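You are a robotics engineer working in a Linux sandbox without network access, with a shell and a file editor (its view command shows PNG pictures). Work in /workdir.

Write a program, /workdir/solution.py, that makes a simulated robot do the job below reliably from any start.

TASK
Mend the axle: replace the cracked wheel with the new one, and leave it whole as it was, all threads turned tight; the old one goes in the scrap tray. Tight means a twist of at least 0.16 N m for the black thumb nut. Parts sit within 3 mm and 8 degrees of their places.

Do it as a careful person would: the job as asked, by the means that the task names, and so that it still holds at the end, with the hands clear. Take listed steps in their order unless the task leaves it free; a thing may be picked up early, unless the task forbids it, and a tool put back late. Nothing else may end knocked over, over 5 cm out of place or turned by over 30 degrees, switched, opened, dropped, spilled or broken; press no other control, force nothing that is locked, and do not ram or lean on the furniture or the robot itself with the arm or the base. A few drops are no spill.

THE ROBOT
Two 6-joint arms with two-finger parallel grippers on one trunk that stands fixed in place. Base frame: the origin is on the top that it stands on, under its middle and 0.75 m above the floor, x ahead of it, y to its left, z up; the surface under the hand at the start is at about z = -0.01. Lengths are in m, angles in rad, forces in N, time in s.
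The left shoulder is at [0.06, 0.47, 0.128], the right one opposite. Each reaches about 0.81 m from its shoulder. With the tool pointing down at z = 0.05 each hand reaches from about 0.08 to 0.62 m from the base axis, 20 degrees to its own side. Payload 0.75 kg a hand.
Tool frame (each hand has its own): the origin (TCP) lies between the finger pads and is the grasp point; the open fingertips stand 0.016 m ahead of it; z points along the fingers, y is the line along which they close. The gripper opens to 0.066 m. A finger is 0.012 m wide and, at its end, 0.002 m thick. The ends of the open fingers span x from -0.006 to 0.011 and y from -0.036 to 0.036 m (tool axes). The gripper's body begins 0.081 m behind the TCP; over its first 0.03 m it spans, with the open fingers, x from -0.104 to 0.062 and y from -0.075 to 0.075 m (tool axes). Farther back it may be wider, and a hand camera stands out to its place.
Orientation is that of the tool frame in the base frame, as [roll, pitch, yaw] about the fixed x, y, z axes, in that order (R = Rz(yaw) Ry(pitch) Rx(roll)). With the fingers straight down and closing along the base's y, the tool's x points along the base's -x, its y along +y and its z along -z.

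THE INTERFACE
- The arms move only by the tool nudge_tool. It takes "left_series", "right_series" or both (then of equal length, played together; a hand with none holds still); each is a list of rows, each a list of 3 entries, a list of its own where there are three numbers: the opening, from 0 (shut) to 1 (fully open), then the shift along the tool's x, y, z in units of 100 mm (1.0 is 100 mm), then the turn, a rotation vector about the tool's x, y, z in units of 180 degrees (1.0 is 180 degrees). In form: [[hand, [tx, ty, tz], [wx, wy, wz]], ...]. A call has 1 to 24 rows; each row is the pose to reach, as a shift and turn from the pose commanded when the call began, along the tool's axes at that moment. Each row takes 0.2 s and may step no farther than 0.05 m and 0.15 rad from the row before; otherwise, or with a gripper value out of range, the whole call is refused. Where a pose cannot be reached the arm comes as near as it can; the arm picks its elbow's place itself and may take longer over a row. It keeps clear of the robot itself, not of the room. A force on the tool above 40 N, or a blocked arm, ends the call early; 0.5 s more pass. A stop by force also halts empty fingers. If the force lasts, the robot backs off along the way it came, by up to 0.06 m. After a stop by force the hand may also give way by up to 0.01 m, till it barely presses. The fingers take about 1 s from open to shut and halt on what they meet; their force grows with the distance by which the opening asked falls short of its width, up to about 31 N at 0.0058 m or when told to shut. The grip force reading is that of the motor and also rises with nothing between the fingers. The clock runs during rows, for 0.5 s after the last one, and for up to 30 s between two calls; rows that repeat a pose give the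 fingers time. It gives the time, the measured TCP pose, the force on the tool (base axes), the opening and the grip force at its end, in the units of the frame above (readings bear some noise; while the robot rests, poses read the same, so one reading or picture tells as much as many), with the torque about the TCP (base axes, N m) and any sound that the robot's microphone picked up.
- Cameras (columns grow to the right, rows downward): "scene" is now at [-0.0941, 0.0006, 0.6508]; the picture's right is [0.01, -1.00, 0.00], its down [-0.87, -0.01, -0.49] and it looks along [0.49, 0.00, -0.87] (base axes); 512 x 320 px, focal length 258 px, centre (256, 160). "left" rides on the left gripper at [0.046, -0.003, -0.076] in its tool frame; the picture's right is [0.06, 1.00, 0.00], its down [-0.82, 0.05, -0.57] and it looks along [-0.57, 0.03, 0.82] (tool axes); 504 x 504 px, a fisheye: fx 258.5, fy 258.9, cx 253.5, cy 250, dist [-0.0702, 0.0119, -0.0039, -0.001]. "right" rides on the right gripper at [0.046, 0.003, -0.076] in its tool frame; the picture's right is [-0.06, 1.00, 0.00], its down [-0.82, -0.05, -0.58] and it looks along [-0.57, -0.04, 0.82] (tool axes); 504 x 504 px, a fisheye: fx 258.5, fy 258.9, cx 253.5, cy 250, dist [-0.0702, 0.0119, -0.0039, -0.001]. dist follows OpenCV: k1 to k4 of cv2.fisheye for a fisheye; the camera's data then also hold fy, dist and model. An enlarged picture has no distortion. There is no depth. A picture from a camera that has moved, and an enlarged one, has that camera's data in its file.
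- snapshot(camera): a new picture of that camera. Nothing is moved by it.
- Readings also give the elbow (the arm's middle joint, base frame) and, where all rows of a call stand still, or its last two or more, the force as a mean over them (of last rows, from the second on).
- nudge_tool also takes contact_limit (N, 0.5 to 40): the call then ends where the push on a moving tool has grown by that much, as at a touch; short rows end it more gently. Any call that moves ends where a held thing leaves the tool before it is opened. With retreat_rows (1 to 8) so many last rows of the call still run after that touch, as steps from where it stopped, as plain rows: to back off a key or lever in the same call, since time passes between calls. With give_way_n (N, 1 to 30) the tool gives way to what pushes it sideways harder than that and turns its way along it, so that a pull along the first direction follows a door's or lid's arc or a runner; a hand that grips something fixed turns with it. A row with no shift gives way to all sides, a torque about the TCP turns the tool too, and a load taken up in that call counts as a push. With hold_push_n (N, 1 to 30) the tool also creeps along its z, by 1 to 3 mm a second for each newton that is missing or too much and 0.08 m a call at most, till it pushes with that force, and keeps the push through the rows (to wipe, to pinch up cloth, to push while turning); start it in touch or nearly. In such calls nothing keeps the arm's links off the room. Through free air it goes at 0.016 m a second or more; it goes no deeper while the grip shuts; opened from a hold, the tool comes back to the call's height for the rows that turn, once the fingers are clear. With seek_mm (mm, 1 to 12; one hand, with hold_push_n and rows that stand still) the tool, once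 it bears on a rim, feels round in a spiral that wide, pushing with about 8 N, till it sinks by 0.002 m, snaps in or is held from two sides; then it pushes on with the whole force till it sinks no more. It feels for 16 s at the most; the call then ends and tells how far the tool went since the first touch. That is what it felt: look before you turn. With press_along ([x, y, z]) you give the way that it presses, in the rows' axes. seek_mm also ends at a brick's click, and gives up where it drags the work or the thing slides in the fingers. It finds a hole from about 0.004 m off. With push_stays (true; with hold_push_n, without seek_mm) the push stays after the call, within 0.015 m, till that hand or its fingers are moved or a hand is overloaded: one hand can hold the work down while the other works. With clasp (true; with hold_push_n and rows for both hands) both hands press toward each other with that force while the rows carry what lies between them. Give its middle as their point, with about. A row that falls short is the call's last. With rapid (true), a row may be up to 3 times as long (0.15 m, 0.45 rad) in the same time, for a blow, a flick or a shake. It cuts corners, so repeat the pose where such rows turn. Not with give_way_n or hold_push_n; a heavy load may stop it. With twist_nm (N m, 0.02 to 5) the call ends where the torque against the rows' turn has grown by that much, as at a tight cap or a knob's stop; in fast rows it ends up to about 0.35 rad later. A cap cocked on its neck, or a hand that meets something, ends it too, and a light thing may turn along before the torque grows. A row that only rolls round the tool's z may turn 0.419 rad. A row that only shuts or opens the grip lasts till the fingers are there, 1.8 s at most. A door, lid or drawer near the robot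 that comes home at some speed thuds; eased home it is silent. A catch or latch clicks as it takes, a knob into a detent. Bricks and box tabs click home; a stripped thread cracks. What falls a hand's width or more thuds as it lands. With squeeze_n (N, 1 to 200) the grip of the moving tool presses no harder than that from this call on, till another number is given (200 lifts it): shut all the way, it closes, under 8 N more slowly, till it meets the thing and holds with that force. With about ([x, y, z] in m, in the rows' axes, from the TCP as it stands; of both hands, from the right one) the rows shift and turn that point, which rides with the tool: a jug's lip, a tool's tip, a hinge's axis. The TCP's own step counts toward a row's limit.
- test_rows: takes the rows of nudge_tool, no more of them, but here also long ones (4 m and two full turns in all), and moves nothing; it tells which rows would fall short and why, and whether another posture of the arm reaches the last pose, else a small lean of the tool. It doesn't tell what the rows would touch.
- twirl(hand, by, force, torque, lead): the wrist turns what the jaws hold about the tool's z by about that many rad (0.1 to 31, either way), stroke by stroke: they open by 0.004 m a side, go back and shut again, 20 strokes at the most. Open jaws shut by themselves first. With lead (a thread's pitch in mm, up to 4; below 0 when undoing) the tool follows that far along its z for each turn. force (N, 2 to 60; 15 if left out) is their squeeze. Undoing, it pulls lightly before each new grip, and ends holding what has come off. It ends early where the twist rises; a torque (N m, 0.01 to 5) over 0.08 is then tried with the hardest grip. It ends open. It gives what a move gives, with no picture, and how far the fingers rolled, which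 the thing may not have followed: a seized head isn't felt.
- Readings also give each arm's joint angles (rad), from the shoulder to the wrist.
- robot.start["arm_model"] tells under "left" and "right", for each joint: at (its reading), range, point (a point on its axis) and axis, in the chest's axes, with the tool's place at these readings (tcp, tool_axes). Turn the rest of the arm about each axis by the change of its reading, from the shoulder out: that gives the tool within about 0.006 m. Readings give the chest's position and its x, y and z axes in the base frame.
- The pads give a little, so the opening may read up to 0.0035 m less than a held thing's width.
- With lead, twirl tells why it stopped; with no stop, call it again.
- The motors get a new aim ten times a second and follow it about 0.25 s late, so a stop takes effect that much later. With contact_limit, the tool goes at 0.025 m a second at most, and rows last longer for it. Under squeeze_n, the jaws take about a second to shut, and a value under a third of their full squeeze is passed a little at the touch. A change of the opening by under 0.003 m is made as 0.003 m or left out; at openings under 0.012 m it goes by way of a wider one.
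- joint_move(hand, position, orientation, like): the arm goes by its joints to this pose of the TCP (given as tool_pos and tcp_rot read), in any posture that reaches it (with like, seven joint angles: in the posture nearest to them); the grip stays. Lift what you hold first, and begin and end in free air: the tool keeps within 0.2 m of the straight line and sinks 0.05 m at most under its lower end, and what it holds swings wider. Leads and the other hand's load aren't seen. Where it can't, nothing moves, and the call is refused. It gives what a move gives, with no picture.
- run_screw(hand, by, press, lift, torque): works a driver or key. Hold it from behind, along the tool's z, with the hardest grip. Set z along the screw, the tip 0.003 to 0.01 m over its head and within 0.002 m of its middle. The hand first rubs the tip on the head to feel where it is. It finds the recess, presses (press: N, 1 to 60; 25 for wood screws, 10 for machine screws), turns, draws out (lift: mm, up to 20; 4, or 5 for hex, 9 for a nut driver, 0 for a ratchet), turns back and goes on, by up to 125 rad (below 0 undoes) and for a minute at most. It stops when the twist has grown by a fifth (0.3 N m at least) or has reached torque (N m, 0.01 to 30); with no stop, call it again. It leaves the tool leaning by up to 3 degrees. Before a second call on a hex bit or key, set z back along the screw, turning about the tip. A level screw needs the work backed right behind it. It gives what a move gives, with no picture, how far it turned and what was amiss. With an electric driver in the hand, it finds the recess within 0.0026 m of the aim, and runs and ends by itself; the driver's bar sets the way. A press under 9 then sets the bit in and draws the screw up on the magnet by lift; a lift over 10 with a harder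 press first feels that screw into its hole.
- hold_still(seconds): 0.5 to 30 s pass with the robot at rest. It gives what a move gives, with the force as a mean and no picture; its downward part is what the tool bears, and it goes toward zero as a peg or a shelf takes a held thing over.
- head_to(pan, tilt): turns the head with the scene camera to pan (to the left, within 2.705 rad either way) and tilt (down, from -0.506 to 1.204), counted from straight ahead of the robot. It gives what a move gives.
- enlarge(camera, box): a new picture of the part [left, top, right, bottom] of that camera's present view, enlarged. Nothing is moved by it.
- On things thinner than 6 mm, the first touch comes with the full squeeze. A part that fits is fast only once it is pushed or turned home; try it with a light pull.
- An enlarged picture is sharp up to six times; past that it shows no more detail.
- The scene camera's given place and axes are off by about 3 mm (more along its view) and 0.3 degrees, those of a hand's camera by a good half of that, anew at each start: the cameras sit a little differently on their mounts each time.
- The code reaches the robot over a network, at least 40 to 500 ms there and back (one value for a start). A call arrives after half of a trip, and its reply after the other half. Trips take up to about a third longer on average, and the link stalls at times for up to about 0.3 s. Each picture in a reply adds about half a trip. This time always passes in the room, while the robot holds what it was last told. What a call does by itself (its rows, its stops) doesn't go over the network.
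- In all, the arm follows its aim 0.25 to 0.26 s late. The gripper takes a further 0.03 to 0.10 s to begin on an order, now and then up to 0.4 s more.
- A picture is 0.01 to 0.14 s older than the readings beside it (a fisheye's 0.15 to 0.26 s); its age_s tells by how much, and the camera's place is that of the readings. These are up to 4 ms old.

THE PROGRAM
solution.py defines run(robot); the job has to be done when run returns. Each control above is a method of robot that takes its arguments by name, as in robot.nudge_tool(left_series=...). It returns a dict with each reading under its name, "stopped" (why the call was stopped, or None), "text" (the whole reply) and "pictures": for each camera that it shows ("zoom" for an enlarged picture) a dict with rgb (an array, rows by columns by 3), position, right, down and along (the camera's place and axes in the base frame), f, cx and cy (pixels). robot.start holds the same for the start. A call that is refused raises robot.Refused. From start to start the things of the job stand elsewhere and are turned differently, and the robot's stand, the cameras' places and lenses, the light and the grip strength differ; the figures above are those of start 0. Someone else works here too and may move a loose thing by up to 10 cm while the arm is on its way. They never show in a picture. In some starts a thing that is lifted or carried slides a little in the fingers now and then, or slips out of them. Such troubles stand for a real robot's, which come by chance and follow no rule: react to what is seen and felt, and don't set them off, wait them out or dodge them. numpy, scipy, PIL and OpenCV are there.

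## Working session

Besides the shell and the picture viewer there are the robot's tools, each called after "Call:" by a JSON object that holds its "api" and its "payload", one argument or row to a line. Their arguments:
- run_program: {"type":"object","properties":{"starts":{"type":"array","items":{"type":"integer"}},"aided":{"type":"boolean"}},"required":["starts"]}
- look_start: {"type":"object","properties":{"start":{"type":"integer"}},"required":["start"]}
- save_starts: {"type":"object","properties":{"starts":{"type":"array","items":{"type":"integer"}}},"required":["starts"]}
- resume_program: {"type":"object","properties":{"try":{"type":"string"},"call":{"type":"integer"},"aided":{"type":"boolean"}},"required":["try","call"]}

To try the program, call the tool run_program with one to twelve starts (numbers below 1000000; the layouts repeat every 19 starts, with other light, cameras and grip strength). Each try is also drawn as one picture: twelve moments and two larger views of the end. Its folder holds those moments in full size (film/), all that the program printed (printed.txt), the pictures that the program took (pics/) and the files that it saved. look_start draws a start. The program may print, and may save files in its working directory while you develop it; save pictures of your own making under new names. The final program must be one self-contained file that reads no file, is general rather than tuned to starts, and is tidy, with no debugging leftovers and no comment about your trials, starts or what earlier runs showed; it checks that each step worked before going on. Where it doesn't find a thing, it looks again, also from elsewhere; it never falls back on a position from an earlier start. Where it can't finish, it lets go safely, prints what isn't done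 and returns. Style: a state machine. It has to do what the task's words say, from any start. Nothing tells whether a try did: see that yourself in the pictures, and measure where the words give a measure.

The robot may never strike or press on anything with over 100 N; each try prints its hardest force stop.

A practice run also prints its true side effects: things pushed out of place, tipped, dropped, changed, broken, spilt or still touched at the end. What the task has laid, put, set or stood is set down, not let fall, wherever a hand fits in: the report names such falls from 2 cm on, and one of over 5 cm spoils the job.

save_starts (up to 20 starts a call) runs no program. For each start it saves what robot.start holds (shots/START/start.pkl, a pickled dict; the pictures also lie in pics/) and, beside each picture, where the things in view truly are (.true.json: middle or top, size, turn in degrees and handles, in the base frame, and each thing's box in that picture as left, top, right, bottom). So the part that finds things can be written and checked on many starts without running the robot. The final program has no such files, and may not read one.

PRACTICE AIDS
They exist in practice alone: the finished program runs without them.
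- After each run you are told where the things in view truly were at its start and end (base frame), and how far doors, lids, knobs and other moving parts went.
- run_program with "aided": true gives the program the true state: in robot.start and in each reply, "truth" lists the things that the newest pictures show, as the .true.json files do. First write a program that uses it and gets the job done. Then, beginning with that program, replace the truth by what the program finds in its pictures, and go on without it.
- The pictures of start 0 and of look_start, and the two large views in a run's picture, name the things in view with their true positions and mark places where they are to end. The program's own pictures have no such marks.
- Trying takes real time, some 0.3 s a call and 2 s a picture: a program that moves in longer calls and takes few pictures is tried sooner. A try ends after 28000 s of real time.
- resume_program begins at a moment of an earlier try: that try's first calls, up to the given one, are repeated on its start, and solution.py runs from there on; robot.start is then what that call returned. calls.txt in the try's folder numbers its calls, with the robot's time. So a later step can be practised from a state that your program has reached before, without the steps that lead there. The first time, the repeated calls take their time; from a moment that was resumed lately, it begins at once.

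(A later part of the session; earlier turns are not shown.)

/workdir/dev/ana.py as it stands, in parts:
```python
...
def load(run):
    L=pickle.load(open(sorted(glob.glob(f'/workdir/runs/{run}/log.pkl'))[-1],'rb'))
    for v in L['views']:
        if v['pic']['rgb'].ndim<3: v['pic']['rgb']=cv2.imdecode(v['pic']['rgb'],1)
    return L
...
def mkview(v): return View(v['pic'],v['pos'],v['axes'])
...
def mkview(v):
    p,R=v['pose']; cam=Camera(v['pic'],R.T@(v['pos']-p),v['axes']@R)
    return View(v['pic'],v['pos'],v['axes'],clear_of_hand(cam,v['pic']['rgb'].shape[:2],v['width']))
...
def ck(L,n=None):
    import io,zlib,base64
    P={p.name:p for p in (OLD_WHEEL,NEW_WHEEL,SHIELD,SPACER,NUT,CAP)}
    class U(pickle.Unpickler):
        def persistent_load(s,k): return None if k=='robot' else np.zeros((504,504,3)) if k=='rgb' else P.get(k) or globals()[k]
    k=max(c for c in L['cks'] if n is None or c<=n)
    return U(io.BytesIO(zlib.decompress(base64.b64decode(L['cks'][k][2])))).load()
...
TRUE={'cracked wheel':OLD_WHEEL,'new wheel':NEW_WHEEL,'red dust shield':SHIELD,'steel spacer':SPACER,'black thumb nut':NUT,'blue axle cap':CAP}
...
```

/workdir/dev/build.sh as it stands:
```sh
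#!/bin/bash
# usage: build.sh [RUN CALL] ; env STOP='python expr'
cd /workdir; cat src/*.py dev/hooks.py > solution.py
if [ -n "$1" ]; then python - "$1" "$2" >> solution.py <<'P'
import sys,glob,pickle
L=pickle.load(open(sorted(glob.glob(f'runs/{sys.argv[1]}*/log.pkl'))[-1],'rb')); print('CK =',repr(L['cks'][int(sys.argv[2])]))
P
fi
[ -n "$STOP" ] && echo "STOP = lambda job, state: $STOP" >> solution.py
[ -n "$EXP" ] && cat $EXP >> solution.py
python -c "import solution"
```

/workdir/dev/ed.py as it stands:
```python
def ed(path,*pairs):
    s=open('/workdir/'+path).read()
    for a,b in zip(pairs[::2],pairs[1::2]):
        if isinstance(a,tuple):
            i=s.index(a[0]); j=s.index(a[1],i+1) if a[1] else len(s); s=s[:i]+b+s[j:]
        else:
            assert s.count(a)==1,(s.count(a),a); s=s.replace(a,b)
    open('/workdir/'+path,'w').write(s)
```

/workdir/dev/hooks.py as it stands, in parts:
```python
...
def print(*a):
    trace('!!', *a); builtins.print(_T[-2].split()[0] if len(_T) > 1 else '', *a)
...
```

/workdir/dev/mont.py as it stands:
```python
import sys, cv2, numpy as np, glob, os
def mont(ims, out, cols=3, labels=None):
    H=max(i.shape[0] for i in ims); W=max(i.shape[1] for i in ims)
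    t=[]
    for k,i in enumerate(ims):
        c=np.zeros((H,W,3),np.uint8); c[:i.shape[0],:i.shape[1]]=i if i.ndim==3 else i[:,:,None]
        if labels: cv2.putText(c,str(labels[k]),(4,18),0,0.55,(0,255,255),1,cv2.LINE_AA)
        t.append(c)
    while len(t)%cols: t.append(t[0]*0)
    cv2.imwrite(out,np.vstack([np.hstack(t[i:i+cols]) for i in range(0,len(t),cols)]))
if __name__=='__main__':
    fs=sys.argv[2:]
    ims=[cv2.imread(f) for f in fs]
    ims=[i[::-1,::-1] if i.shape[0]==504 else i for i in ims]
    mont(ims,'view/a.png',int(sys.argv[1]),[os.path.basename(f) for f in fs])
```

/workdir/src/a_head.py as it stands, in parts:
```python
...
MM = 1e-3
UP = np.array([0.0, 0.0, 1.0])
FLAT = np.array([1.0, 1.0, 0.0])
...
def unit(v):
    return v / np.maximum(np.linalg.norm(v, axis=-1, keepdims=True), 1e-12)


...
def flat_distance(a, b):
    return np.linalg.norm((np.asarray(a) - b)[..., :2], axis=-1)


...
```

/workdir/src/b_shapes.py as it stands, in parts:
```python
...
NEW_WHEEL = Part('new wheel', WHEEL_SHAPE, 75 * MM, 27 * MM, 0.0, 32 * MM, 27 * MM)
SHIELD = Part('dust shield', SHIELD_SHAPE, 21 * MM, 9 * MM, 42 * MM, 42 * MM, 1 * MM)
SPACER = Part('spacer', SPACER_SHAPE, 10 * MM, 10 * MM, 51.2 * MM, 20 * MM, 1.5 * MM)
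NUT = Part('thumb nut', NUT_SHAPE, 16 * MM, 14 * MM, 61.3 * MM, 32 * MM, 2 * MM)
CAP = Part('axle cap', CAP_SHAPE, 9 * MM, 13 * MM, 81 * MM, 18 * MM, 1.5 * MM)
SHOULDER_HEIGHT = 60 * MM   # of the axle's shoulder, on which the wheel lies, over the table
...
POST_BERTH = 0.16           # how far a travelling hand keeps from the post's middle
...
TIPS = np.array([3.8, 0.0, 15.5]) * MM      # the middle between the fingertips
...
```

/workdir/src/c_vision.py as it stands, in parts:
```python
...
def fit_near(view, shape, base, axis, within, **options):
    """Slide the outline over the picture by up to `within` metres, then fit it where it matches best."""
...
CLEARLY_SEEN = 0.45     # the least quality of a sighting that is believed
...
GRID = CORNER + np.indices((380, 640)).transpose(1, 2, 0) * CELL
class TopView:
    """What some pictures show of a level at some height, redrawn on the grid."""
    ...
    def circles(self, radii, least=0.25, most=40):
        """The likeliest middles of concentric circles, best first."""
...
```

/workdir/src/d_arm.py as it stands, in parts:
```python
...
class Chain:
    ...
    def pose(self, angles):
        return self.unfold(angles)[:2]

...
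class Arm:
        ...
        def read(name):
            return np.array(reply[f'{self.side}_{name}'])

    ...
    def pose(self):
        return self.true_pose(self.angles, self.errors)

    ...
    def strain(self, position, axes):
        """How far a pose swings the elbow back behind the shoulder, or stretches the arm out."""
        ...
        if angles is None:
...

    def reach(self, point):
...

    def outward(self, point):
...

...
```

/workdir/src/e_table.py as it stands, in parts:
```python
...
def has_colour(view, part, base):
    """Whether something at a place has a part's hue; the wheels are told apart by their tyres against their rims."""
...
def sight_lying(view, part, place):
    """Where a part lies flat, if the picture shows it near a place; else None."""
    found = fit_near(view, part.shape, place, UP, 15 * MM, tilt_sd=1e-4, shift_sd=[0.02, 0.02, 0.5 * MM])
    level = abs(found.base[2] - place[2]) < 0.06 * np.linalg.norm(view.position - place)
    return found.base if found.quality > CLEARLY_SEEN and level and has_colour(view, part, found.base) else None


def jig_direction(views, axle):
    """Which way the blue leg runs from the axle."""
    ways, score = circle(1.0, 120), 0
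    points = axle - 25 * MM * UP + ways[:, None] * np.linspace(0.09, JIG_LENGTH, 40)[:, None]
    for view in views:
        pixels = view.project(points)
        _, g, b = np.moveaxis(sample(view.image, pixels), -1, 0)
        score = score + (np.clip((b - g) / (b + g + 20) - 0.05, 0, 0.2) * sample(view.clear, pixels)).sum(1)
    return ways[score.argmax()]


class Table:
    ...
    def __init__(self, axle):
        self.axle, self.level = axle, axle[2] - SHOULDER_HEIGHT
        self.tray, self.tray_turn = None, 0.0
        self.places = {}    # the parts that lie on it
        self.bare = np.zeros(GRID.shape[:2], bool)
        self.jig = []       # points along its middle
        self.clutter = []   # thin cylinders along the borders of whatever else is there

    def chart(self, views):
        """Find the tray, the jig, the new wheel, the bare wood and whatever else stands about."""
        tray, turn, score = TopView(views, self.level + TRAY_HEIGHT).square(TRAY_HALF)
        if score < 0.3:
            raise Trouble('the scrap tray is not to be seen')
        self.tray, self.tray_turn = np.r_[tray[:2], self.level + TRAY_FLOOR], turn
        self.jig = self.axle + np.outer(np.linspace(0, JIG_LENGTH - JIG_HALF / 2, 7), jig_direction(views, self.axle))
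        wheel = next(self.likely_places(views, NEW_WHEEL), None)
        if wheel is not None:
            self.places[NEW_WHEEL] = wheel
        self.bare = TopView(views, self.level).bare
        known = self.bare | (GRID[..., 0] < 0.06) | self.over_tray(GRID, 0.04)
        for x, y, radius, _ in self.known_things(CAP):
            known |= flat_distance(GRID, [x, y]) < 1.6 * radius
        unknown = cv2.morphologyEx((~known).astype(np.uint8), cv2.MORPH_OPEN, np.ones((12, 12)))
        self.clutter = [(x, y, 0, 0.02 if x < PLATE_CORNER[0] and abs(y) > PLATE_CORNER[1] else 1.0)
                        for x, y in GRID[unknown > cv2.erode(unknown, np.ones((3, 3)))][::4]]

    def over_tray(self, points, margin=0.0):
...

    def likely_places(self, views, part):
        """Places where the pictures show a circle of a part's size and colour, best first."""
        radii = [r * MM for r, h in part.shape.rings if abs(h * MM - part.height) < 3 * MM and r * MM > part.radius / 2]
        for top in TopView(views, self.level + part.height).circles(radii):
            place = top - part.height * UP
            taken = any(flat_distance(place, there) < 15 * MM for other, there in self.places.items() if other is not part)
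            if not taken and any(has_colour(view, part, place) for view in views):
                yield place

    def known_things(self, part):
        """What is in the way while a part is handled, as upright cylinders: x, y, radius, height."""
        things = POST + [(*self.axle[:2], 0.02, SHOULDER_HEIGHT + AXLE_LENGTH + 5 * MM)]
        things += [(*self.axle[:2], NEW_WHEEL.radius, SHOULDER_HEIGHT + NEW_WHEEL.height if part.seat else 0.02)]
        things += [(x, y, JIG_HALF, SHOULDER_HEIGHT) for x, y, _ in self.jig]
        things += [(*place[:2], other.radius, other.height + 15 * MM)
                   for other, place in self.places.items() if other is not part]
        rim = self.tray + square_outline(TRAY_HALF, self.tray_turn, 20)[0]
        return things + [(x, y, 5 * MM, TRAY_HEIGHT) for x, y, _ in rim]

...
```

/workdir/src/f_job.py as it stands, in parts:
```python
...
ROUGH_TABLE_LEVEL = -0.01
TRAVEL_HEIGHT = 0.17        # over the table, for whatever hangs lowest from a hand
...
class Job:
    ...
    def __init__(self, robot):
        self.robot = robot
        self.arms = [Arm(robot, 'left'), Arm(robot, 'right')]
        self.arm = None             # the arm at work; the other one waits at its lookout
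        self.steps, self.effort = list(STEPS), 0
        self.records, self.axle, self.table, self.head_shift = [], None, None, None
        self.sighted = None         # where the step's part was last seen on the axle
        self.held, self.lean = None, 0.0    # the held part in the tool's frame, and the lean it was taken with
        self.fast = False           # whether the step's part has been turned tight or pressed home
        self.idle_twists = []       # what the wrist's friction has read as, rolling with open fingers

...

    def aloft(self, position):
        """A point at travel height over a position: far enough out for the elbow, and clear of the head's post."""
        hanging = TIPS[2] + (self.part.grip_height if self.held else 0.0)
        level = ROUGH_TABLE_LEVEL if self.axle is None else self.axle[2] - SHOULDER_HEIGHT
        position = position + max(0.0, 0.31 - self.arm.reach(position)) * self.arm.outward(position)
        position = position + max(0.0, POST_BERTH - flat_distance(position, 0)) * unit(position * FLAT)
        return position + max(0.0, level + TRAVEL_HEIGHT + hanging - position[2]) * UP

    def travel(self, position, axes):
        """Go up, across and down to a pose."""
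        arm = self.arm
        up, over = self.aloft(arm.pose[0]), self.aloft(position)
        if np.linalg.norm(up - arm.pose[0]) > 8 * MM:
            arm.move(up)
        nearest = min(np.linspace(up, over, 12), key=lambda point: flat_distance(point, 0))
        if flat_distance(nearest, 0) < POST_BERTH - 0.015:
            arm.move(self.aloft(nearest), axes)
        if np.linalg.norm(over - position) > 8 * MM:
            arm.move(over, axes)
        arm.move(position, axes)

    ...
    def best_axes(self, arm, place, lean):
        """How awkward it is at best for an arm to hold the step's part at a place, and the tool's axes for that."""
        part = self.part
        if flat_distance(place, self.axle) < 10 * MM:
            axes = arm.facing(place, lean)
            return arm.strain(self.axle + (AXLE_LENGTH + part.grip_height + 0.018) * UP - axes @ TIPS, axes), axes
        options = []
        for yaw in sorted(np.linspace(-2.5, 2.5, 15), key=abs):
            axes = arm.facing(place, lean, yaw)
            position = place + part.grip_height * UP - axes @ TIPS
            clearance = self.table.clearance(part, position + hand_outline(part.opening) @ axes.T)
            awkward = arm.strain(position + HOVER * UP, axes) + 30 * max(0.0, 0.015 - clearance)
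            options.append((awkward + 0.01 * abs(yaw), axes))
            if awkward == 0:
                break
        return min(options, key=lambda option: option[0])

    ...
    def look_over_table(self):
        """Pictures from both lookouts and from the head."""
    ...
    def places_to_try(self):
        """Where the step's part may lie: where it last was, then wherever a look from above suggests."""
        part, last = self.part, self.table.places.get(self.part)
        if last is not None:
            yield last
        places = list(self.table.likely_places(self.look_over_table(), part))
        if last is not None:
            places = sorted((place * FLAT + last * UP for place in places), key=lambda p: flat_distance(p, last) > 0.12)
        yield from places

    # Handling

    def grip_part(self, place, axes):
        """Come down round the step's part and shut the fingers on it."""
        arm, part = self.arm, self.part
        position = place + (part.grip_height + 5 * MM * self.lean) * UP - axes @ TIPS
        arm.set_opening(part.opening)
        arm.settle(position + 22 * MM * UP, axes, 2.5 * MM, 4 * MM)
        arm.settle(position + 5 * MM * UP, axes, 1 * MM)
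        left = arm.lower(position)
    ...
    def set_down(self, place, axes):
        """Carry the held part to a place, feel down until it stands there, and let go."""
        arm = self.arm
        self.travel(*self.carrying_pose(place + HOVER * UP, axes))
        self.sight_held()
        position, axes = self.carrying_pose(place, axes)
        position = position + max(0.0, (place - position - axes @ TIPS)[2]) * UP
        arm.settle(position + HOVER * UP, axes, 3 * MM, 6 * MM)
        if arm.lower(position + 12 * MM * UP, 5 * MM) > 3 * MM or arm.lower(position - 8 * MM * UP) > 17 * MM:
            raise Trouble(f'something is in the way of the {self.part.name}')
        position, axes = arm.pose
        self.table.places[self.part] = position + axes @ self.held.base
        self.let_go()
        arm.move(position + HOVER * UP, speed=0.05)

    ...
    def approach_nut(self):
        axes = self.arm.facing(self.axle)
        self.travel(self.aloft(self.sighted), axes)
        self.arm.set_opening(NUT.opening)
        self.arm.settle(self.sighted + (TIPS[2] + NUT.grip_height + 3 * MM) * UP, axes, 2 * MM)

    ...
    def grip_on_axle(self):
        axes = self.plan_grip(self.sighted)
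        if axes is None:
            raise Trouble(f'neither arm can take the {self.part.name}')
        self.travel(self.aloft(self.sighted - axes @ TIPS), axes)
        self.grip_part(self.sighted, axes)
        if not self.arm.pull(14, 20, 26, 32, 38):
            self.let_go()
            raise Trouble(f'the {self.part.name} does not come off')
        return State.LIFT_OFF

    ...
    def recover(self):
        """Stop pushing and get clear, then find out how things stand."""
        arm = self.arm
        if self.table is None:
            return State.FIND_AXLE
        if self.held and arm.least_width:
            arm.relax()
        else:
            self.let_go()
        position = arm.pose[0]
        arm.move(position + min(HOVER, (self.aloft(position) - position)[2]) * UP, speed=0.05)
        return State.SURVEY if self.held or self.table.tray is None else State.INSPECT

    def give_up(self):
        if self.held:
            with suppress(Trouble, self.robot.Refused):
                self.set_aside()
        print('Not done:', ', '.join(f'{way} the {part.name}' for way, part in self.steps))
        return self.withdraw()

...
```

View /workdir/view/a.png

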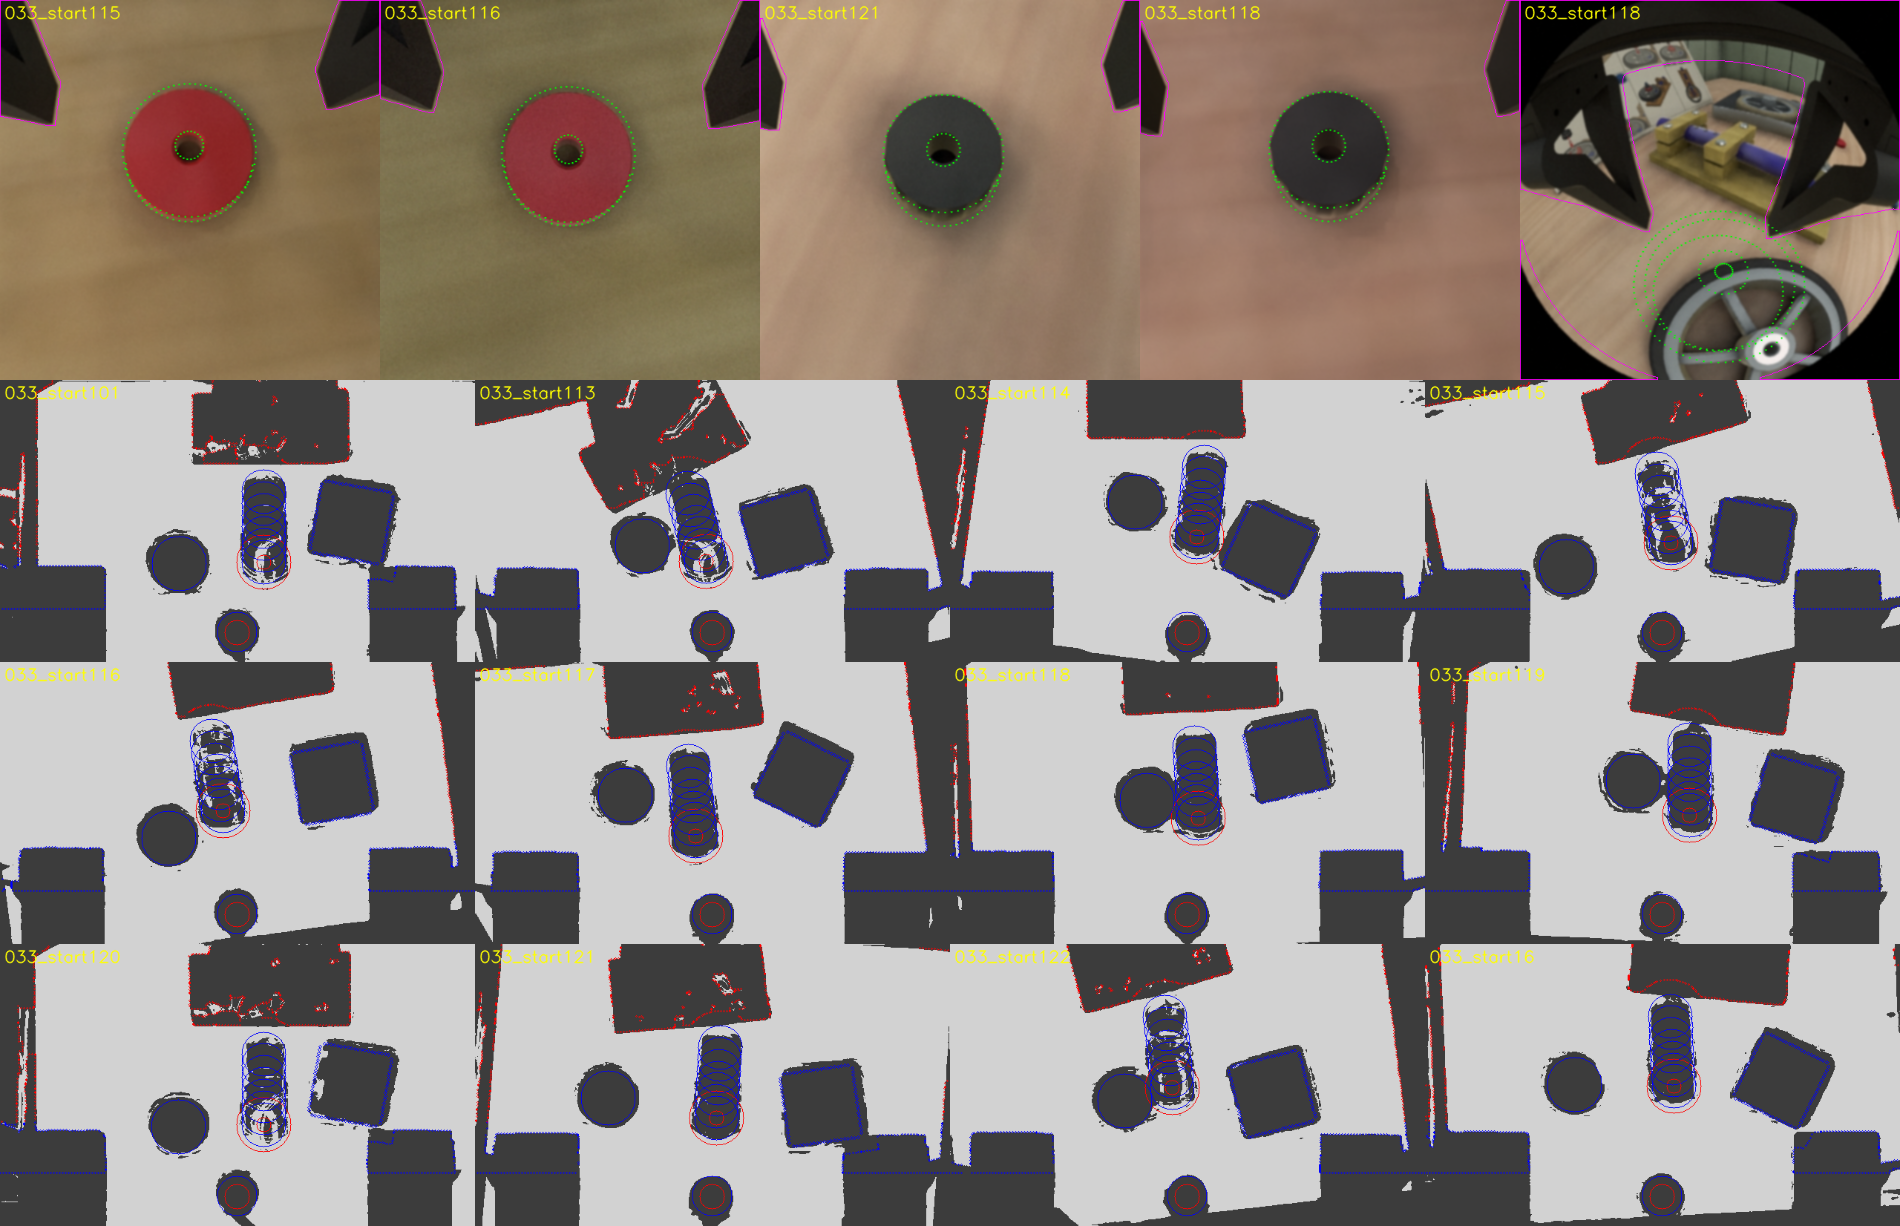

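```bash
cd /workdir && cat > /tmp/e.py <<'E'
exec(open('dev/ed.py').read())
ed('src/e_table.py',
("    found = fit_near(view, part.shape, place, UP, 15 * MM", "\n\ndef jig_direction"),
"""    found = max((fit_near(view, part.shape, place + rise * UP, UP, 15 * MM, tilt_sd=1e-4, shift_sd=[0.02, 0.02, 3 * MM])
                 for rise in (0.0, 4 * MM, -4 * MM)), key=lambda sighting: sighting.quality)
    level = abs(found.base[2] - place[2]) < 10 * MM
    return found.base if found.quality > CLEARLY_SEEN and level and has_colour(view, part, found.base) else None
""",
"        self.jig = []       # points along its middle\n",
"        self.cluttered = np.zeros(GRID.shape[:2], bool)\n        self.jig = []       # points along its middle\n",
"        wheel = next(self.likely_places(views, NEW_WHEEL), None)\n",
"        self.cluttered[:] = False\n        wheel = next(self.likely_places(views, NEW_WHEEL), None)\n",
"        self.clutter = [(x, y, 0, 0.02", "        self.cluttered = unknown > 0\n        self.clutter = [(x, y, 0, 0.02",
("    def likely_places(self", "    def known_things"),
'''    def likely_places(self, views, part):
        """Places on the wood or in the tray where the pictures show a circle of a part's size and colour."""
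        radii = [r * MM for r, h in part.shape.rings if abs(h * MM - part.height) < 3 * MM and r * MM > part.radius / 2]
        bare = TopView(views, self.level).bare & ~self.cluttered | self.over_tray(GRID, -15 * MM)
        others = [place for other, place in self.places.items() if other is not part]
        for top in TopView(views, self.level + part.height).circles(radii):
            place = top - part.height * UP
            surroundings = np.abs(flat_distance(GRID, place[:2]) - part.radius - 16 * MM) < 4 * MM
            if any(flat_distance(place, other) < 15 * MM for other in others):
                continue
            if (not part.seat or bare[surroundings].mean() > 0.4) and any(has_colour(v, part, place) for v in views):
                yield place

''')
ed('src/f_job.py',
"        self.table.places[self.part] = position + axes @ self.held.base\n",
"        base, tips = position + axes @ self.held.base, position + axes @ TIPS\n        self.table.places[self.part] = np.r_[base[:2], min(base[2], tips[2])]\n",
("    def aloft(self", "        if np.linalg.norm(up - arm"),
'''    def aloft(self, position, axes):
        """A point at travel height over a position, shifted as far as the arm's reach and the head's post demand."""
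        arm, hanging = self.arm, TIPS[2] + (self.part.grip_height if self.held else 0.0)
        level = ROUGH_TABLE_LEVEL if self.axle is None else self.axle[2] - SHOULDER_HEIGHT
        position = position + max(0.0, level + TRAVEL_HEIGHT + hanging - position[2]) * UP
        position = position + max(0.0, 0.31 - arm.reach(position)) * arm.outward(position)
        while arm.reach(position) > 0.5 and arm.strain(position, axes) > 0.35:
            position = position - 0.01 * arm.outward(position)
        return position + max(0.0, POST_BERTH - flat_distance(position, 0)) * unit(position * FLAT)

    def travel(self, position, axes):
        """Go up, across and down to a pose."""
        arm = self.arm
        up, over = self.aloft(*arm.pose), self.aloft(position, axes)
''',
"self.aloft(nearest)", "self.aloft(nearest, axes)",
"self.aloft(self.sighted)", "self.aloft(self.sighted, axes)",
"self.aloft(self.sighted - axes @ TIPS)", "self.aloft(self.sighted - axes @ TIPS, axes)",
"(self.aloft(position) - position)", "(self.aloft(*arm.pose) - position)")
E
python /tmp/e.py; cat > /tmp/a.py <<'E'
exec(open('dev/ana.py').read())
import collections
R=collections.defaultdict(list)
for f in sorted(glob.glob('runs/03[23]*/log.pkl')):
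    L=pickle.load(open(f,'rb'))
    for v in L['views']:
        if v['stack'] not in ('search/look_at','search/look_at/look'): continue
        j=ck(L,v['n']-1); part=j.part
        if part not in j.table.places or not j.taking_off: continue
        v['pic']['rgb']=cv2.imdecode(v['pic']['rgb'],1); w=mkview(v)
        e=[e for e in L['log'] if e[0]<v['n'] and 'set_down/let_go/relax' in e[5]]
        if not e or v['n']-e[-1][0]>6: continue
        _,p,A,*_=L['poses'][e[-1][0]-1]; pl=j.table.places[part].copy()
        if '033' in f: pl[2]=min(pl[2],(p+A@TIPS)[2])
        g=max((fit_near(w,part.shape,pl+r*UP,UP,15*MM,tilt_sd=1e-4,shift_sd=[.02,.02,3*MM]) for r in (0,4*MM,-4*MM)),key=lambda s:s.quality)
        R[part.name,f[5:8]].append(f'{(g.base[2]-pl[2])*1e3:.1f}/{g.quality:.2f}')
for k in sorted(R): print(k,' '.join(R[k]))
for r,n,part in (('033_start121',208,NUT),('033_start118',203,NUT),('033_start118',466,NEW_WHEEL),('033_start115',282,SHIELD),('032_start102',452,SPACER),('032_start104',225,SPACER)):
    L=load(r); j=ck(L,n-1); T=j.table; T.cluttered=np.zeros_like(T.bare)
    V=sorted([v for v in L['views'] if 'look_round' in v['stack']],key=lambda v:abs(v['n']-n+6))[:6]; W=[mkview(v) for v in V]
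    tr={}; [tr.update(v['truth']) for v in V]
    for p in {part,NUT,SPACER,CAP}:
        print(r,p.name,[t['centre'] for k,t in tr.items() if TRUE.get(k) is p],[tuple((q[:2]*1e3).round().astype(int).tolist()) for q in T.likely_places(W,p)])
E
python /tmp/a.py
```

```text
('axle cap', '032') 2.7/0.74 3.2/0.83 -0.0/0.81 -1.2/0.76 0.1/0.83 1.4/0.71 3.1/0.73 0.1/0.84 -1.2/0.75 -0.8/0.78 -1.1/0.74 -1.2/0.72
('axle cap', '033') -1.0/0.74 -1.2/0.73 -1.0/0.79 -1.5/0.73 -1.3/0.79 -0.8/0.79 -1.8/0.79 -0.7/0.79 -0.5/0.79 -0.7/0.71 -1.4/0.87 -0.7/0.77
('cracked wheel', '032') -0.8/0.79 -2.3/0.80 -4.2/0.76 -2.8/0.76 -3.2/0.76 -5.3/0.72 -0.9/0.79 -3.6/0.75 -1.9/0.82 -4.2/0.73 -2.3/0.79 -0.2/0.73
('cracked wheel', '033') -0.6/0.78 -0.6/0.75 -1.3/0.78 -2.4/0.70 -1.1/0.69 -1.3/0.73 -0.8/0.79 -0.5/0.75 -1.4/0.79 -1.0/0.79
('dust shield', '032') -0.4/0.86 3.1/0.87 2.1/0.83 -0.1/0.91 0.1/0.81 0.7/0.86 -1.2/0.90 2.2/0.86 -0.7/0.90 0.7/0.89 -1.5/0.76 0.9/0.86
('dust shield', '033') -1.4/0.88 -0.9/0.85 -0.9/0.90 -1.5/0.86 -1.9/0.88 -1.0/0.82 -2.1/0.84 -0.7/0.87 -1.4/0.87 -1.3/0.91 -1.1/0.92
('spacer', '032') 6.9/0.84 0.8/0.87 1.7/0.80 2.7/0.89 1.4/0.81 4.7/0.64 4.4/0.91 3.5/0.86 1.5/0.92 4.7/0.85 0.8/0.96
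('spacer', '033') 3.6/0.66 1.3/0.95 0.4/0.87 0.7/0.82 0.8/0.90 1.0/0.86 0.8/0.84 1.4/0.95 1.4/0.86 0.7/0.92 0.1/0.94
('thumb nut', '032') -0.4/0.64 -0.5/0.72 -1.1/0.61 -0.9/0.77 -1.3/0.76 -1.5/0.72 1.2/0.74 -1.4/0.80 1.3/0.67 -2.4/0.70 -1.7/0.68 -1.5/0.72
('thumb nut', '033') -0.3/0.68 -1.5/0.65 -0.9/0.76 -2.3/0.60 -0.6/0.74 -1.5/0.72 -1.7/0.67 -1.3/0.72 0.1/0.69 -1.9/0.61 -1.4/0.70 -1.8/0.76
033_start121 spacer [[0.218, -0.013, 0.112]] [(152, 620), (246, -632), (136, -212), (450, 240), (348, -640), (320, -190), (156, 564), (678, -434), (664, 578)]
033_start121 thumb nut [[0.065, -0.149, 0.003]] [(54, -148), (666, 576), (162, 616), (236, -260), (150, 380), (242, -332)]
033_start121 axle cap [[0.446, -0.335, 0.004]] [(436, -332)]
033_start118 spacer [[0.261, -0.032, 0.116]] [(544, 146), (418, -282), (534, -338), (414, -266), (412, -254), (404, -228), (234, -84), (420, -310), (348, -380), (160, -560), (276, 590), (406, -238), (462, -640)]
033_start118 thumb nut [[0.391, -0.464, 0.007]] [(388, -460), (406, -232), (492, -4), (548, 140), (420, -304), (150, 378), (152, -380), (492, -40), (184, 558), (526, -332)]
033_start118 axle cap [[0.083, -0.149, 0.007]] [(78, -150)]
033_start118 spacer [[0.492, -0.444, 0.005]] [(490, -442), (544, 146), (420, -290), (370, -262), (398, -312), (382, -298), (472, -266), (466, -242), (534, -340), (432, -218), (408, -220), (406, -250), (378, -242), (382, -280), (310, -192), (458, -302)]
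033_start118 thumb nut [[0.391, -0.464, 0.007]] [(388, -460), (492, -4), (450, -282), (380, -282), (384, -246), (400, -242), (454, -246), (364, -356), (548, 140), (148, 378), (428, -228), (420, -310), (152, -380), (462, -266), (410, -226), (492, -40), (184, 556)]
033_start118 axle cap [[0.083, -0.149, 0.007]] [(78, -150)]
033_start118 new wheel [[0.308, 0.107, 0.021]] [(302, 108)]
033_start115 dust shield [[0.498, -0.413, -0.003]] [(486, -410)]
033_start115 spacer [[0.388, -0.421, -0.003]] [(380, -420), (642, 490), (632, 538), (134, -316), (438, 12), (244, -256), (342, -636), (442, -612), (628, 560), (166, -132), (248, -202), (674, 336), (652, 438), (244, -228), (344, -158)]
033_start115 thumb nut [[0.077, -0.148, -0.001]] [(66, -148), (238, -280), (324, -20), (154, 374), (248, -208), (186, -76), (436, 24), (150, -376), (-20, -346), (468, 4), (218, 602)]
033_start115 axle cap [[0.437, -0.342, 0.0]] [(426, -340)]
032_start102 spacer [[0.001, 0.109, -0.003]] [(220, -268), (198, -274), (266, -326), (210, -310), (230, -248), (136, -214), (226, -344), (450, 240), (192, -296), (284, -308), (282, -328), (350, -638), (-6, 112), (292, -286), (264, -264), (206, -332), (322, -190), (666, 576), (158, 568), (146, -624), (248, -334), (260, 604), (610, 580)]
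032_start102 thumb nut [[0.066, -0.148, -0.001]] [(56, -146), (284, -306), (276, -270), (220, -270), (212, -308), (2, 120), (248, -338), (670, 574), (272, -328), (262, -260), (464, 590), (148, 378), (444, -48), (158, -60)]
032_start102 axle cap [[0.444, -0.334, -0.001]] [(436, -330)]
032_start104 spacer [[0.356, -0.365, 0.0]] [(364, -362), (88, -328), (240, 612), (192, -258), (636, -610), (102, -140), (676, -408), (656, -508), (192, -242), (272, 604), (188, -286), (554, 106)]
032_start104 thumb nut [[0.46, -0.48, 0.002]] [(468, -470), (358, -358), (276, 606), (248, 612), (558, 98), (218, 620), (188, -282), (160, 376)]
032_start104 axle cap [[0.372, -0.446, 0.002]] [(382, -442)]
```

```bash
cd /workdir && cat > /tmp/e.py <<'E'
exec(open('dev/ed.py').read())
ed('src/e_table.py',
("    level = abs(found.base[2]", "\n\ndef jig_direction"),
"""    if found.quality < CLEARLY_SEEN or abs(found.base[2] - place[2]) > 10 * MM or not has_colour(view, part, found.base):
        return None
    return np.r_[found.base[:2], min(found.base[2], place[2])]
""",
"        others = [place for other, place in self.places.items() if other is not part]\n", "",
"            if any(flat_distance(place, other) < 15 * MM for other in others):\n",
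"            if any(flat_distance(place, self.places[other]) < other.radius for other in set(self.places) - {part}):\n")
ed('src/f_job.py',
"        if flat_distance(place, self.axle) < 10 * MM:", "        if flat_distance(place, self.axle) < 10 * MM and place[2] > self.axle[2] - 10 * MM:",
"        self.sighted = None         # where the step's part was last seen on the axle\n",
"        self.sighted = None         # where the step's part was last seen, on the axle or in a hand\n",
("        places = list(self.table.likely_places", "\n    # Handling"),
"""        near = next(place for place in (last, self.sighted, self.axle) if place is not None)
        places = self.table.likely_places(self.look_over_table(), part)
        yield from sorted(places, key=lambda place: flat_distance(place, near) > 0.13)[:6]
""",
"""        if self.held and arm.least_width:
""", """        if self.held:
            self.sighted = arm.pose[0]
        if self.held and arm.least_width:
""")
E
python /tmp/e.py && STOP='job.effort>14' dev/build.sh
```

```text
(no output)
```

Call:
{"api": "run_program", "payload": {
  "starts": [115,116,118,121,123,124,125,126,127,128,129,130],
  "aided": true
}}

```text
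start 115: the program ran to its end; ended at 986 s after 685 calls; force stops 0; side effects: none; picture: runs/034_start115/film.png
truly, at the start (base frame, m): new wheel middle [0.181, 0.257, 0.013], turned 64.0 degrees; red dust shield middle [0.248, -0.025, 0.099], turned -78.0 degrees; black thumb nut middle [0.248, -0.025, 0.121], turned -78.0 degrees; blue axle cap middle [0.248, -0.025, 0.141], turned -78.0 degrees; cracked wheel middle [0.248, -0.025, 0.073], turned -78.0 degrees; scrap tray top [0.254, -0.242, -0.004], turned -100.0 degrees; scrap tray middle [0.254, -0.242, 0.008], turned -100.0 degrees; wheel leaflet middle [0.609, -0.004, 0.125], turned -73.0 degrees
truly, at the end (base frame, m): new wheel middle [0.248, -0.025, 0.073], turned 178.0 degrees; red dust shield middle [0.248, -0.024, 0.099], turned -76.0 degrees; steel spacer middle [0.248, -0.024, 0.108], turned -89.0 degrees; black thumb nut middle [0.248, -0.025, 0.121], turned 45.0 degrees; blue axle cap middle [0.248, -0.025, 0.141], turned -87.0 degrees; cracked wheel middle [0.254, -0.243, 0.017], turned -95.0 degrees; scrap tray top [0.254, -0.242, -0.004], turned -100.0 degrees; scrap tray middle [0.254, -0.242, 0.008], turned -100.0 degrees
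[682] END 685 985.9 steps left 0

start 116: the program ran to its end; ended at 1020 s after 716 calls; force stops 0; side effects: none; picture: runs/034_start116/film.png
truly, at the start (base frame, m): new wheel middle [0.2, 0.182, 0.02], turned -1.0 degrees; red dust shield middle [0.271, 0.037, 0.106], turned -82.0 degrees; black thumb nut middle [0.271, 0.037, 0.128], turned -82.0 degrees; blue axle cap middle [0.271, 0.037, 0.148], turned -82.0 degrees; cracked wheel middle [0.271, 0.037, 0.08], turned -82.0 degrees; scrap tray top [0.352, -0.258, 0.003], turned -80.0 degrees; scrap tray middle [0.352, -0.258, 0.015], turned -80.0 degrees; wheel leaflet middle [0.653, -0.034, 0.132], turned -80.0 degrees
truly, at the end (base frame, m): new wheel middle [0.271, 0.037, 0.08], turned 0.0 degrees; red dust shield middle [0.271, 0.037, 0.106], turned -82.0 degrees; steel spacer middle [0.271, 0.037, 0.115], turned -87.0 degrees; black thumb nut middle [0.271, 0.037, 0.128], turned 67.0 degrees; blue axle cap middle [0.271, 0.037, 0.148], turned -85.0 degrees; cracked wheel middle [0.348, -0.26, 0.024], turned -114.0 degrees; scrap tray top [0.352, -0.258, 0.003], turned -80.0 degrees; scrap tray middle [0.352, -0.258, 0.015], turned -80.0 degrees
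[713] END 716 1019.8 steps left 0

start 118: the program ran to its end; ended at 1191 s after 736 calls; force stops 0; side effects: none; picture: runs/034_start118/film.png
truly, at the start (base frame, m): new wheel middle [0.312, 0.108, 0.021], turned 117.0 degrees; red dust shield middle [0.261, -0.032, 0.106], turned -88.0 degrees; black thumb nut middle [0.261, -0.032, 0.128], turned -88.0 degrees; blue axle cap middle [0.261, -0.032, 0.148], turned -88.0 degrees; cracked wheel middle [0.261, -0.032, 0.081], turned -88.0 degrees; scrap tray top [0.419, -0.269, 0.004], turned -78.0 degrees; scrap tray middle [0.419, -0.269, 0.016], turned -78.0 degrees; wheel leaflet middle [0.645, -0.035, 0.132], turned -87.0 degrees
truly, at the end (base frame, m): new wheel middle [0.261, -0.032, 0.081], turned 103.0 degrees; red dust shield middle [0.261, -0.031, 0.106], turned -91.0 degrees; steel spacer middle [0.261, -0.031, 0.116], turned -92.0 degrees; black thumb nut middle [0.261, -0.032, 0.128], turned 65.0 degrees; blue axle cap middle [0.261, -0.032, 0.148], turned -93.0 degrees; cracked wheel middle [0.417, -0.27, 0.025], turned -124.0 degrees; scrap tray top [0.419, -0.269, 0.004], turned -78.0 degrees; scrap tray middle [0.419, -0.269, 0.016], turned -78.0 degrees
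[733] END 736 1191.1 steps left 0

start 121: the program ran to its end; ended at 1091 s after 751 calls; force stops 0; side effects: none; picture: runs/034_start121/film.png
truly, at the start (base frame, m): new wheel middle [0.273, 0.278, 0.017], turned -121.0 degrees; red dust shield middle [0.218, -0.013, 0.103], turned -94.0 degrees; black thumb nut middle [0.218, -0.013, 0.125], turned -94.0 degrees; blue axle cap middle [0.218, -0.013, 0.145], turned -94.0 degrees; cracked wheel middle [0.218, -0.013, 0.077], turned -94.0 degrees; scrap tray top [0.249, -0.298, 0.0], turned -84.0 degrees; scrap tray middle [0.249, -0.298, 0.012], turned -84.0 degrees; wheel leaflet middle [0.562, 0.06, 0.129], turned -85.0 degrees
truly, at the end (base frame, m): new wheel middle [0.217, -0.013, 0.077], turned -150.0 degrees; red dust shield middle [0.217, -0.013, 0.103], turned -95.0 degrees; steel spacer middle [0.217, -0.014, 0.112], turned 8.0 degrees; black thumb nut middle [0.218, -0.013, 0.125], turned 57.0 degrees; blue axle cap middle [0.218, -0.013, 0.145], turned -88.0 degrees; cracked wheel middle [0.246, -0.296, 0.021], turned -122.0 degrees; scrap tray top [0.249, -0.298, 0.0], turned -84.0 degrees; scrap tray middle [0.249, -0.298, 0.012], turned -84.0 degrees; wheel leaflet middle [0.562, 0.06, 0.129], turned -85.0 degrees
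[748] END 751 1090.8 steps left 0

start 123: the program ran to its end; ended at 1087 s after 751 calls; force stops 0; side effects: none; picture: runs/034_start123/film.png
truly, at the start (base frame, m): new wheel middle [0.284, 0.242, 0.014], turned 138.0 degrees; red dust shield middle [0.251, -0.027, 0.099], turned -103.0 degrees; black thumb nut middle [0.251, -0.027, 0.121], turned -103.0 degrees; blue axle cap middle [0.251, -0.027, 0.142], turned -103.0 degrees; cracked wheel middle [0.251, -0.027, 0.074], turned -103.0 degrees; scrap tray top [0.185, -0.242, -0.003], turned -95.0 degrees; scrap tray middle [0.185, -0.242, 0.009], turned -95.0 degrees; wheel leaflet middle [0.592, -0.101, 0.126], turned -104.0 degrees
truly, at the end (base frame, m): new wheel middle [0.251, -0.027, 0.074], turned 112.0 degrees; red dust shield middle [0.251, -0.027, 0.099], turned -99.0 degrees; steel spacer middle [0.251, -0.027, 0.109], turned -92.0 degrees; black thumb nut middle [0.251, -0.027, 0.121], turned 38.0 degrees; blue axle cap middle [0.251, -0.027, 0.142], turned -101.0 degrees; cracked wheel middle [0.186, -0.246, 0.018], turned -108.0 degrees; scrap tray top [0.185, -0.242, -0.003], turned -95.0 degrees; scrap tray middle [0.185, -0.242, 0.009], turned -95.0 degrees; wheel leaflet middle [0.592, -0.101, 0.126], turned -104.0 degrees
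[748] END 751 1086.9 steps left 0

start 124: the program ran to its end; ended at 1235 s after 726 calls; force stops 0; side effects: none; picture: runs/034_start124/film.png
truly, at the start (base frame, m): new wheel middle [0.21, 0.181, 0.02], turned -47.0 degrees; red dust shield middle [0.242, 0.011, 0.106], turned -95.0 degrees; black thumb nut middle [0.242, 0.011, 0.128], turned -95.0 degrees; blue axle cap middle [0.242, 0.011, 0.148], turned -95.0 degrees; cracked wheel middle [0.242, 0.011, 0.08], turned -95.0 degrees; scrap tray top [0.182, -0.256, 0.003], turned -98.0 degrees; scrap tray middle [0.182, -0.256, 0.015], turned -98.0 degrees; wheel leaflet middle [0.552, -0.098, 0.132], turned -111.0 degrees
truly, at the end (base frame, m): new wheel middle [0.242, 0.012, 0.08], turned -52.0 degrees; red dust shield middle [0.243, 0.012, 0.106], turned -83.0 degrees; steel spacer middle [0.242, 0.012, 0.115], turned -82.0 degrees; black thumb nut middle [0.242, 0.011, 0.128], turned 48.0 degrees; blue axle cap middle [0.242, 0.011, 0.148], turned -91.0 degrees; cracked wheel middle [0.182, -0.257, 0.024], turned 133.0 degrees; scrap tray top [0.182, -0.256, 0.003], turned -98.0 degrees; scrap tray middle [0.182, -0.256, 0.015], turned -98.0 degrees; wheel leaflet middle [0.552, -0.098, 0.132], turned -111.0 degrees
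[723] END 726 1234.8 steps left 0

start 125: the program ran to its end; ended at 1061 s after 732 calls; force stops 0; side effects: none; picture: runs/034_start125/film.png
truly, at the start (base frame, m): new wheel middle [0.277, 0.224, 0.013], turned 41.0 degrees; red dust shield middle [0.275, -0.011, 0.098], turned -98.0 degrees; black thumb nut middle [0.275, -0.011, 0.12], turned -98.0 degrees; blue axle cap middle [0.275, -0.011, 0.141], turned -98.0 degrees; cracked wheel middle [0.275, -0.011, 0.073], turned -98.0 degrees; scrap tray top [0.198, -0.279, -0.004], turned -58.0 degrees; scrap tray middle [0.198, -0.279, 0.008], turned -58.0 degrees; wheel leaflet middle [0.623, -0.071, 0.125], turned -93.0 degrees
truly, at the end (base frame, m): new wheel middle [0.276, -0.01, 0.073], turned 26.0 degrees; red dust shield middle [0.276, -0.011, 0.098], turned -95.0 degrees; steel spacer middle [0.276, -0.011, 0.108], turned -89.0 degrees; black thumb nut middle [0.275, -0.011, 0.12], turned 50.0 degrees; blue axle cap middle [0.275, -0.011, 0.141], turned -92.0 degrees; cracked wheel middle [0.194, -0.278, 0.017], turned -109.0 degrees; scrap tray top [0.198, -0.279, -0.004], turned -58.0 degrees; scrap tray middle [0.198, -0.279, 0.008], turned -58.0 degrees; wheel leaflet middle [0.623, -0.071, 0.125], turned -93.0 degrees
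[729] END 732 1061.3 steps left 0

start 126: the program ran to its end; ended at 1082 s after 718 calls; force stops 0; side effects: none; picture: runs/034_start126/film.png
truly, at the start (base frame, m): new wheel middle [0.239, 0.171, 0.02], turned 85.0 degrees; red dust shield middle [0.199, -0.007, 0.106], turned -82.0 degrees; black thumb nut middle [0.199, -0.007, 0.128], turned -82.0 degrees; blue axle cap middle [0.199, -0.007, 0.148], turned -82.0 degrees; cracked wheel middle [0.199, -0.007, 0.08], turned -82.0 degrees; scrap tray top [0.242, -0.203, 0.003], turned -97.0 degrees; scrap tray middle [0.242, -0.203, 0.015], turned -97.0 degrees; wheel leaflet middle [0.541, 0.102, 0.132], turned -87.0 degrees
truly, at the end (base frame, m): new wheel middle [0.199, -0.008, 0.08], turned 71.0 degrees; red dust shield middle [0.199, -0.008, 0.106], turned -83.0 degrees; steel spacer middle [0.2, -0.007, 0.115], turned -85.0 degrees; black thumb nut middle [0.199, -0.007, 0.128], turned 62.0 degrees; blue axle cap middle [0.199, -0.007, 0.148], turned -84.0 degrees; cracked wheel middle [0.241, -0.205, 0.024], turned -100.0 degrees; scrap tray top [0.242, -0.203, 0.003], turned -97.0 degrees; scrap tray middle [0.242, -0.203, 0.015], turned -97.0 degrees; wheel leaflet middle [0.541, 0.102, 0.132], turned -87.0 degrees
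[715] END 718 1081.8 steps left 0

start 127: the program ran to its end; ended at 1106 s after 752 calls; force stops 0; side effects: none; picture: runs/034_start127/film.png
truly, at the start (base frame, m): new wheel middle [0.255, 0.277, 0.012], turned -38.0 degrees; red dust shield middle [0.28, -0.003, 0.097], turned -92.0 degrees; black thumb nut middle [0.28, -0.003, 0.119], turned -92.0 degrees; blue axle cap middle [0.28, -0.003, 0.139], turned -92.0 degrees; cracked wheel middle [0.28, -0.003, 0.072], turned -92.0 degrees; scrap tray top [0.297, -0.301, -0.005], turned -70.0 degrees; scrap tray middle [0.297, -0.301, 0.007], turned -70.0 degrees; wheel leaflet middle [0.618, 0.074, 0.123], turned -78.0 degrees
truly, at the end (base frame, m): new wheel middle [0.281, -0.003, 0.072], turned -60.0 degrees; red dust shield middle [0.28, -0.003, 0.097], turned -95.0 degrees; steel spacer middle [0.281, -0.003, 0.107], turned -88.0 degrees; black thumb nut middle [0.28, -0.003, 0.119], turned 54.0 degrees; blue axle cap middle [0.28, -0.003, 0.139], turned -92.0 degrees; cracked wheel middle [0.294, -0.3, 0.016], turned -125.0 degrees; scrap tray top [0.297, -0.301, -0.005], turned -70.0 degrees; scrap tray middle [0.297, -0.301, 0.007], turned -70.0 degrees; wheel leaflet middle [0.618, 0.074, 0.123], turned -78.0 degrees
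[749] END 752 1106.2 steps left 0

start 128: the program ran to its end; ended at 1020 s after 729 calls; force stops 0; side effects: none; picture: runs/034_start128/film.png
truly, at the start (base frame, m): new wheel middle [0.291, 0.218, 0.017], turned 79.0 degrees; red dust shield middle [0.213, 0.035, 0.102], turned -90.0 degrees; black thumb nut middle [0.213, 0.035, 0.124], turned -90.0 degrees; blue axle cap middle [0.213, 0.035, 0.144], turned -90.0 degrees; cracked wheel middle [0.213, 0.035, 0.077], turned -90.0 degrees; scrap tray top [0.285, -0.142, 0.0], turned -75.0 degrees; scrap tray middle [0.285, -0.142, 0.012], turned -75.0 degrees; wheel leaflet middle [0.592, 0.119, 0.128], turned -90.0 degrees
truly, at the end (base frame, m): new wheel middle [0.213, 0.035, 0.077], turned 62.0 degrees; red dust shield middle [0.213, 0.034, 0.102], turned -85.0 degrees; steel spacer middle [0.213, 0.034, 0.112], turned -92.0 degrees; black thumb nut middle [0.213, 0.035, 0.124], turned 52.0 degrees; blue axle cap middle [0.213, 0.035, 0.144], turned -90.0 degrees; cracked wheel middle [0.284, -0.145, 0.021], turned -109.0 degrees; scrap tray top [0.285, -0.142, 0.0], turned -75.0 degrees; scrap tray middle [0.285, -0.142, 0.012], turned -75.0 degrees; wheel leaflet middle [0.592, 0.119, 0.128], turned -90.0 degrees
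[726] END 729 1019.7 steps left 0

start 129: the program ran to its end; ended at 1143 s after 744 calls; force stops 0; side effects: none; picture: runs/034_start129/film.png
truly, at the start (base frame, m): new wheel middle [0.173, 0.299, 0.013], turned 111.0 degrees; red dust shield middle [0.243, 0.002, 0.099], turned -90.0 degrees; black thumb nut middle [0.243, 0.002, 0.121], turned -90.0 degrees; blue axle cap middle [0.243, 0.002, 0.141], turned -90.0 degrees; cracked wheel middle [0.243, 0.002, 0.073], turned -90.0 degrees; scrap tray top [0.167, -0.232, -0.004], turned -75.0 degrees; scrap tray middle [0.167, -0.232, 0.008], turned -75.0 degrees; wheel leaflet middle [0.606, 0.039, 0.125], turned -91.0 degrees
truly, at the end (base frame, m): new wheel middle [0.243, 0.002, 0.073], turned -117.0 degrees; red dust shield middle [0.243, 0.003, 0.099], turned -92.0 degrees; steel spacer middle [0.243, 0.003, 0.108], turned -88.0 degrees; black thumb nut middle [0.243, 0.002, 0.121], turned 61.0 degrees; blue axle cap middle [0.243, 0.002, 0.141], turned -94.0 degrees; cracked wheel middle [0.165, -0.235, 0.017], turned -94.0 degrees; scrap tray top [0.167, -0.232, -0.004], turned -75.0 degrees; scrap tray middle [0.167, -0.232, 0.008], turned -75.0 degrees
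[741] END 744 1142.7 steps left 0

start 130: the program ran to its end; ended at 1150 s after 758 calls; force stops 0; side effects: none; picture: runs/034_start130/film.png
truly, at the start (base frame, m): new wheel middle [0.304, 0.234, 0.02], turned -6.0 degrees; red dust shield middle [0.297, -0.033, 0.105], turned -87.0 degrees; black thumb nut middle [0.297, -0.033, 0.127], turned -87.0 degrees; blue axle cap middle [0.297, -0.033, 0.147], turned -87.0 degrees; cracked wheel middle [0.297, -0.033, 0.08], turned -87.0 degrees; scrap tray top [0.315, -0.326, 0.003], turned -116.0 degrees; scrap tray middle [0.315, -0.326, 0.015], turned -116.0 degrees; wheel leaflet middle [0.633, -0.13, 0.131], turned -95.0 degrees
truly, at the end (base frame, m): new wheel middle [0.298, -0.033, 0.08], turned -28.0 degrees; red dust shield middle [0.298, -0.034, 0.105], turned -80.0 degrees; steel spacer middle [0.298, -0.033, 0.115], turned -95.0 degrees; black thumb nut middle [0.297, -0.033, 0.127], turned 57.0 degrees; blue axle cap middle [0.297, -0.033, 0.147], turned -88.0 degrees; cracked wheel middle [0.31, -0.326, 0.024], turned -132.0 degrees; scrap tray top [0.315, -0.326, 0.003], turned -116.0 degrees; scrap tray middle [0.315, -0.326, 0.015], turned -116.0 degrees; wheel leaflet middle [0.633, -0.13, 0.131], turned -95.0 degrees
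<264 LIFT_OFF: the left hand has lost its hold
[755] END 758 1149.6 steps left 0
```

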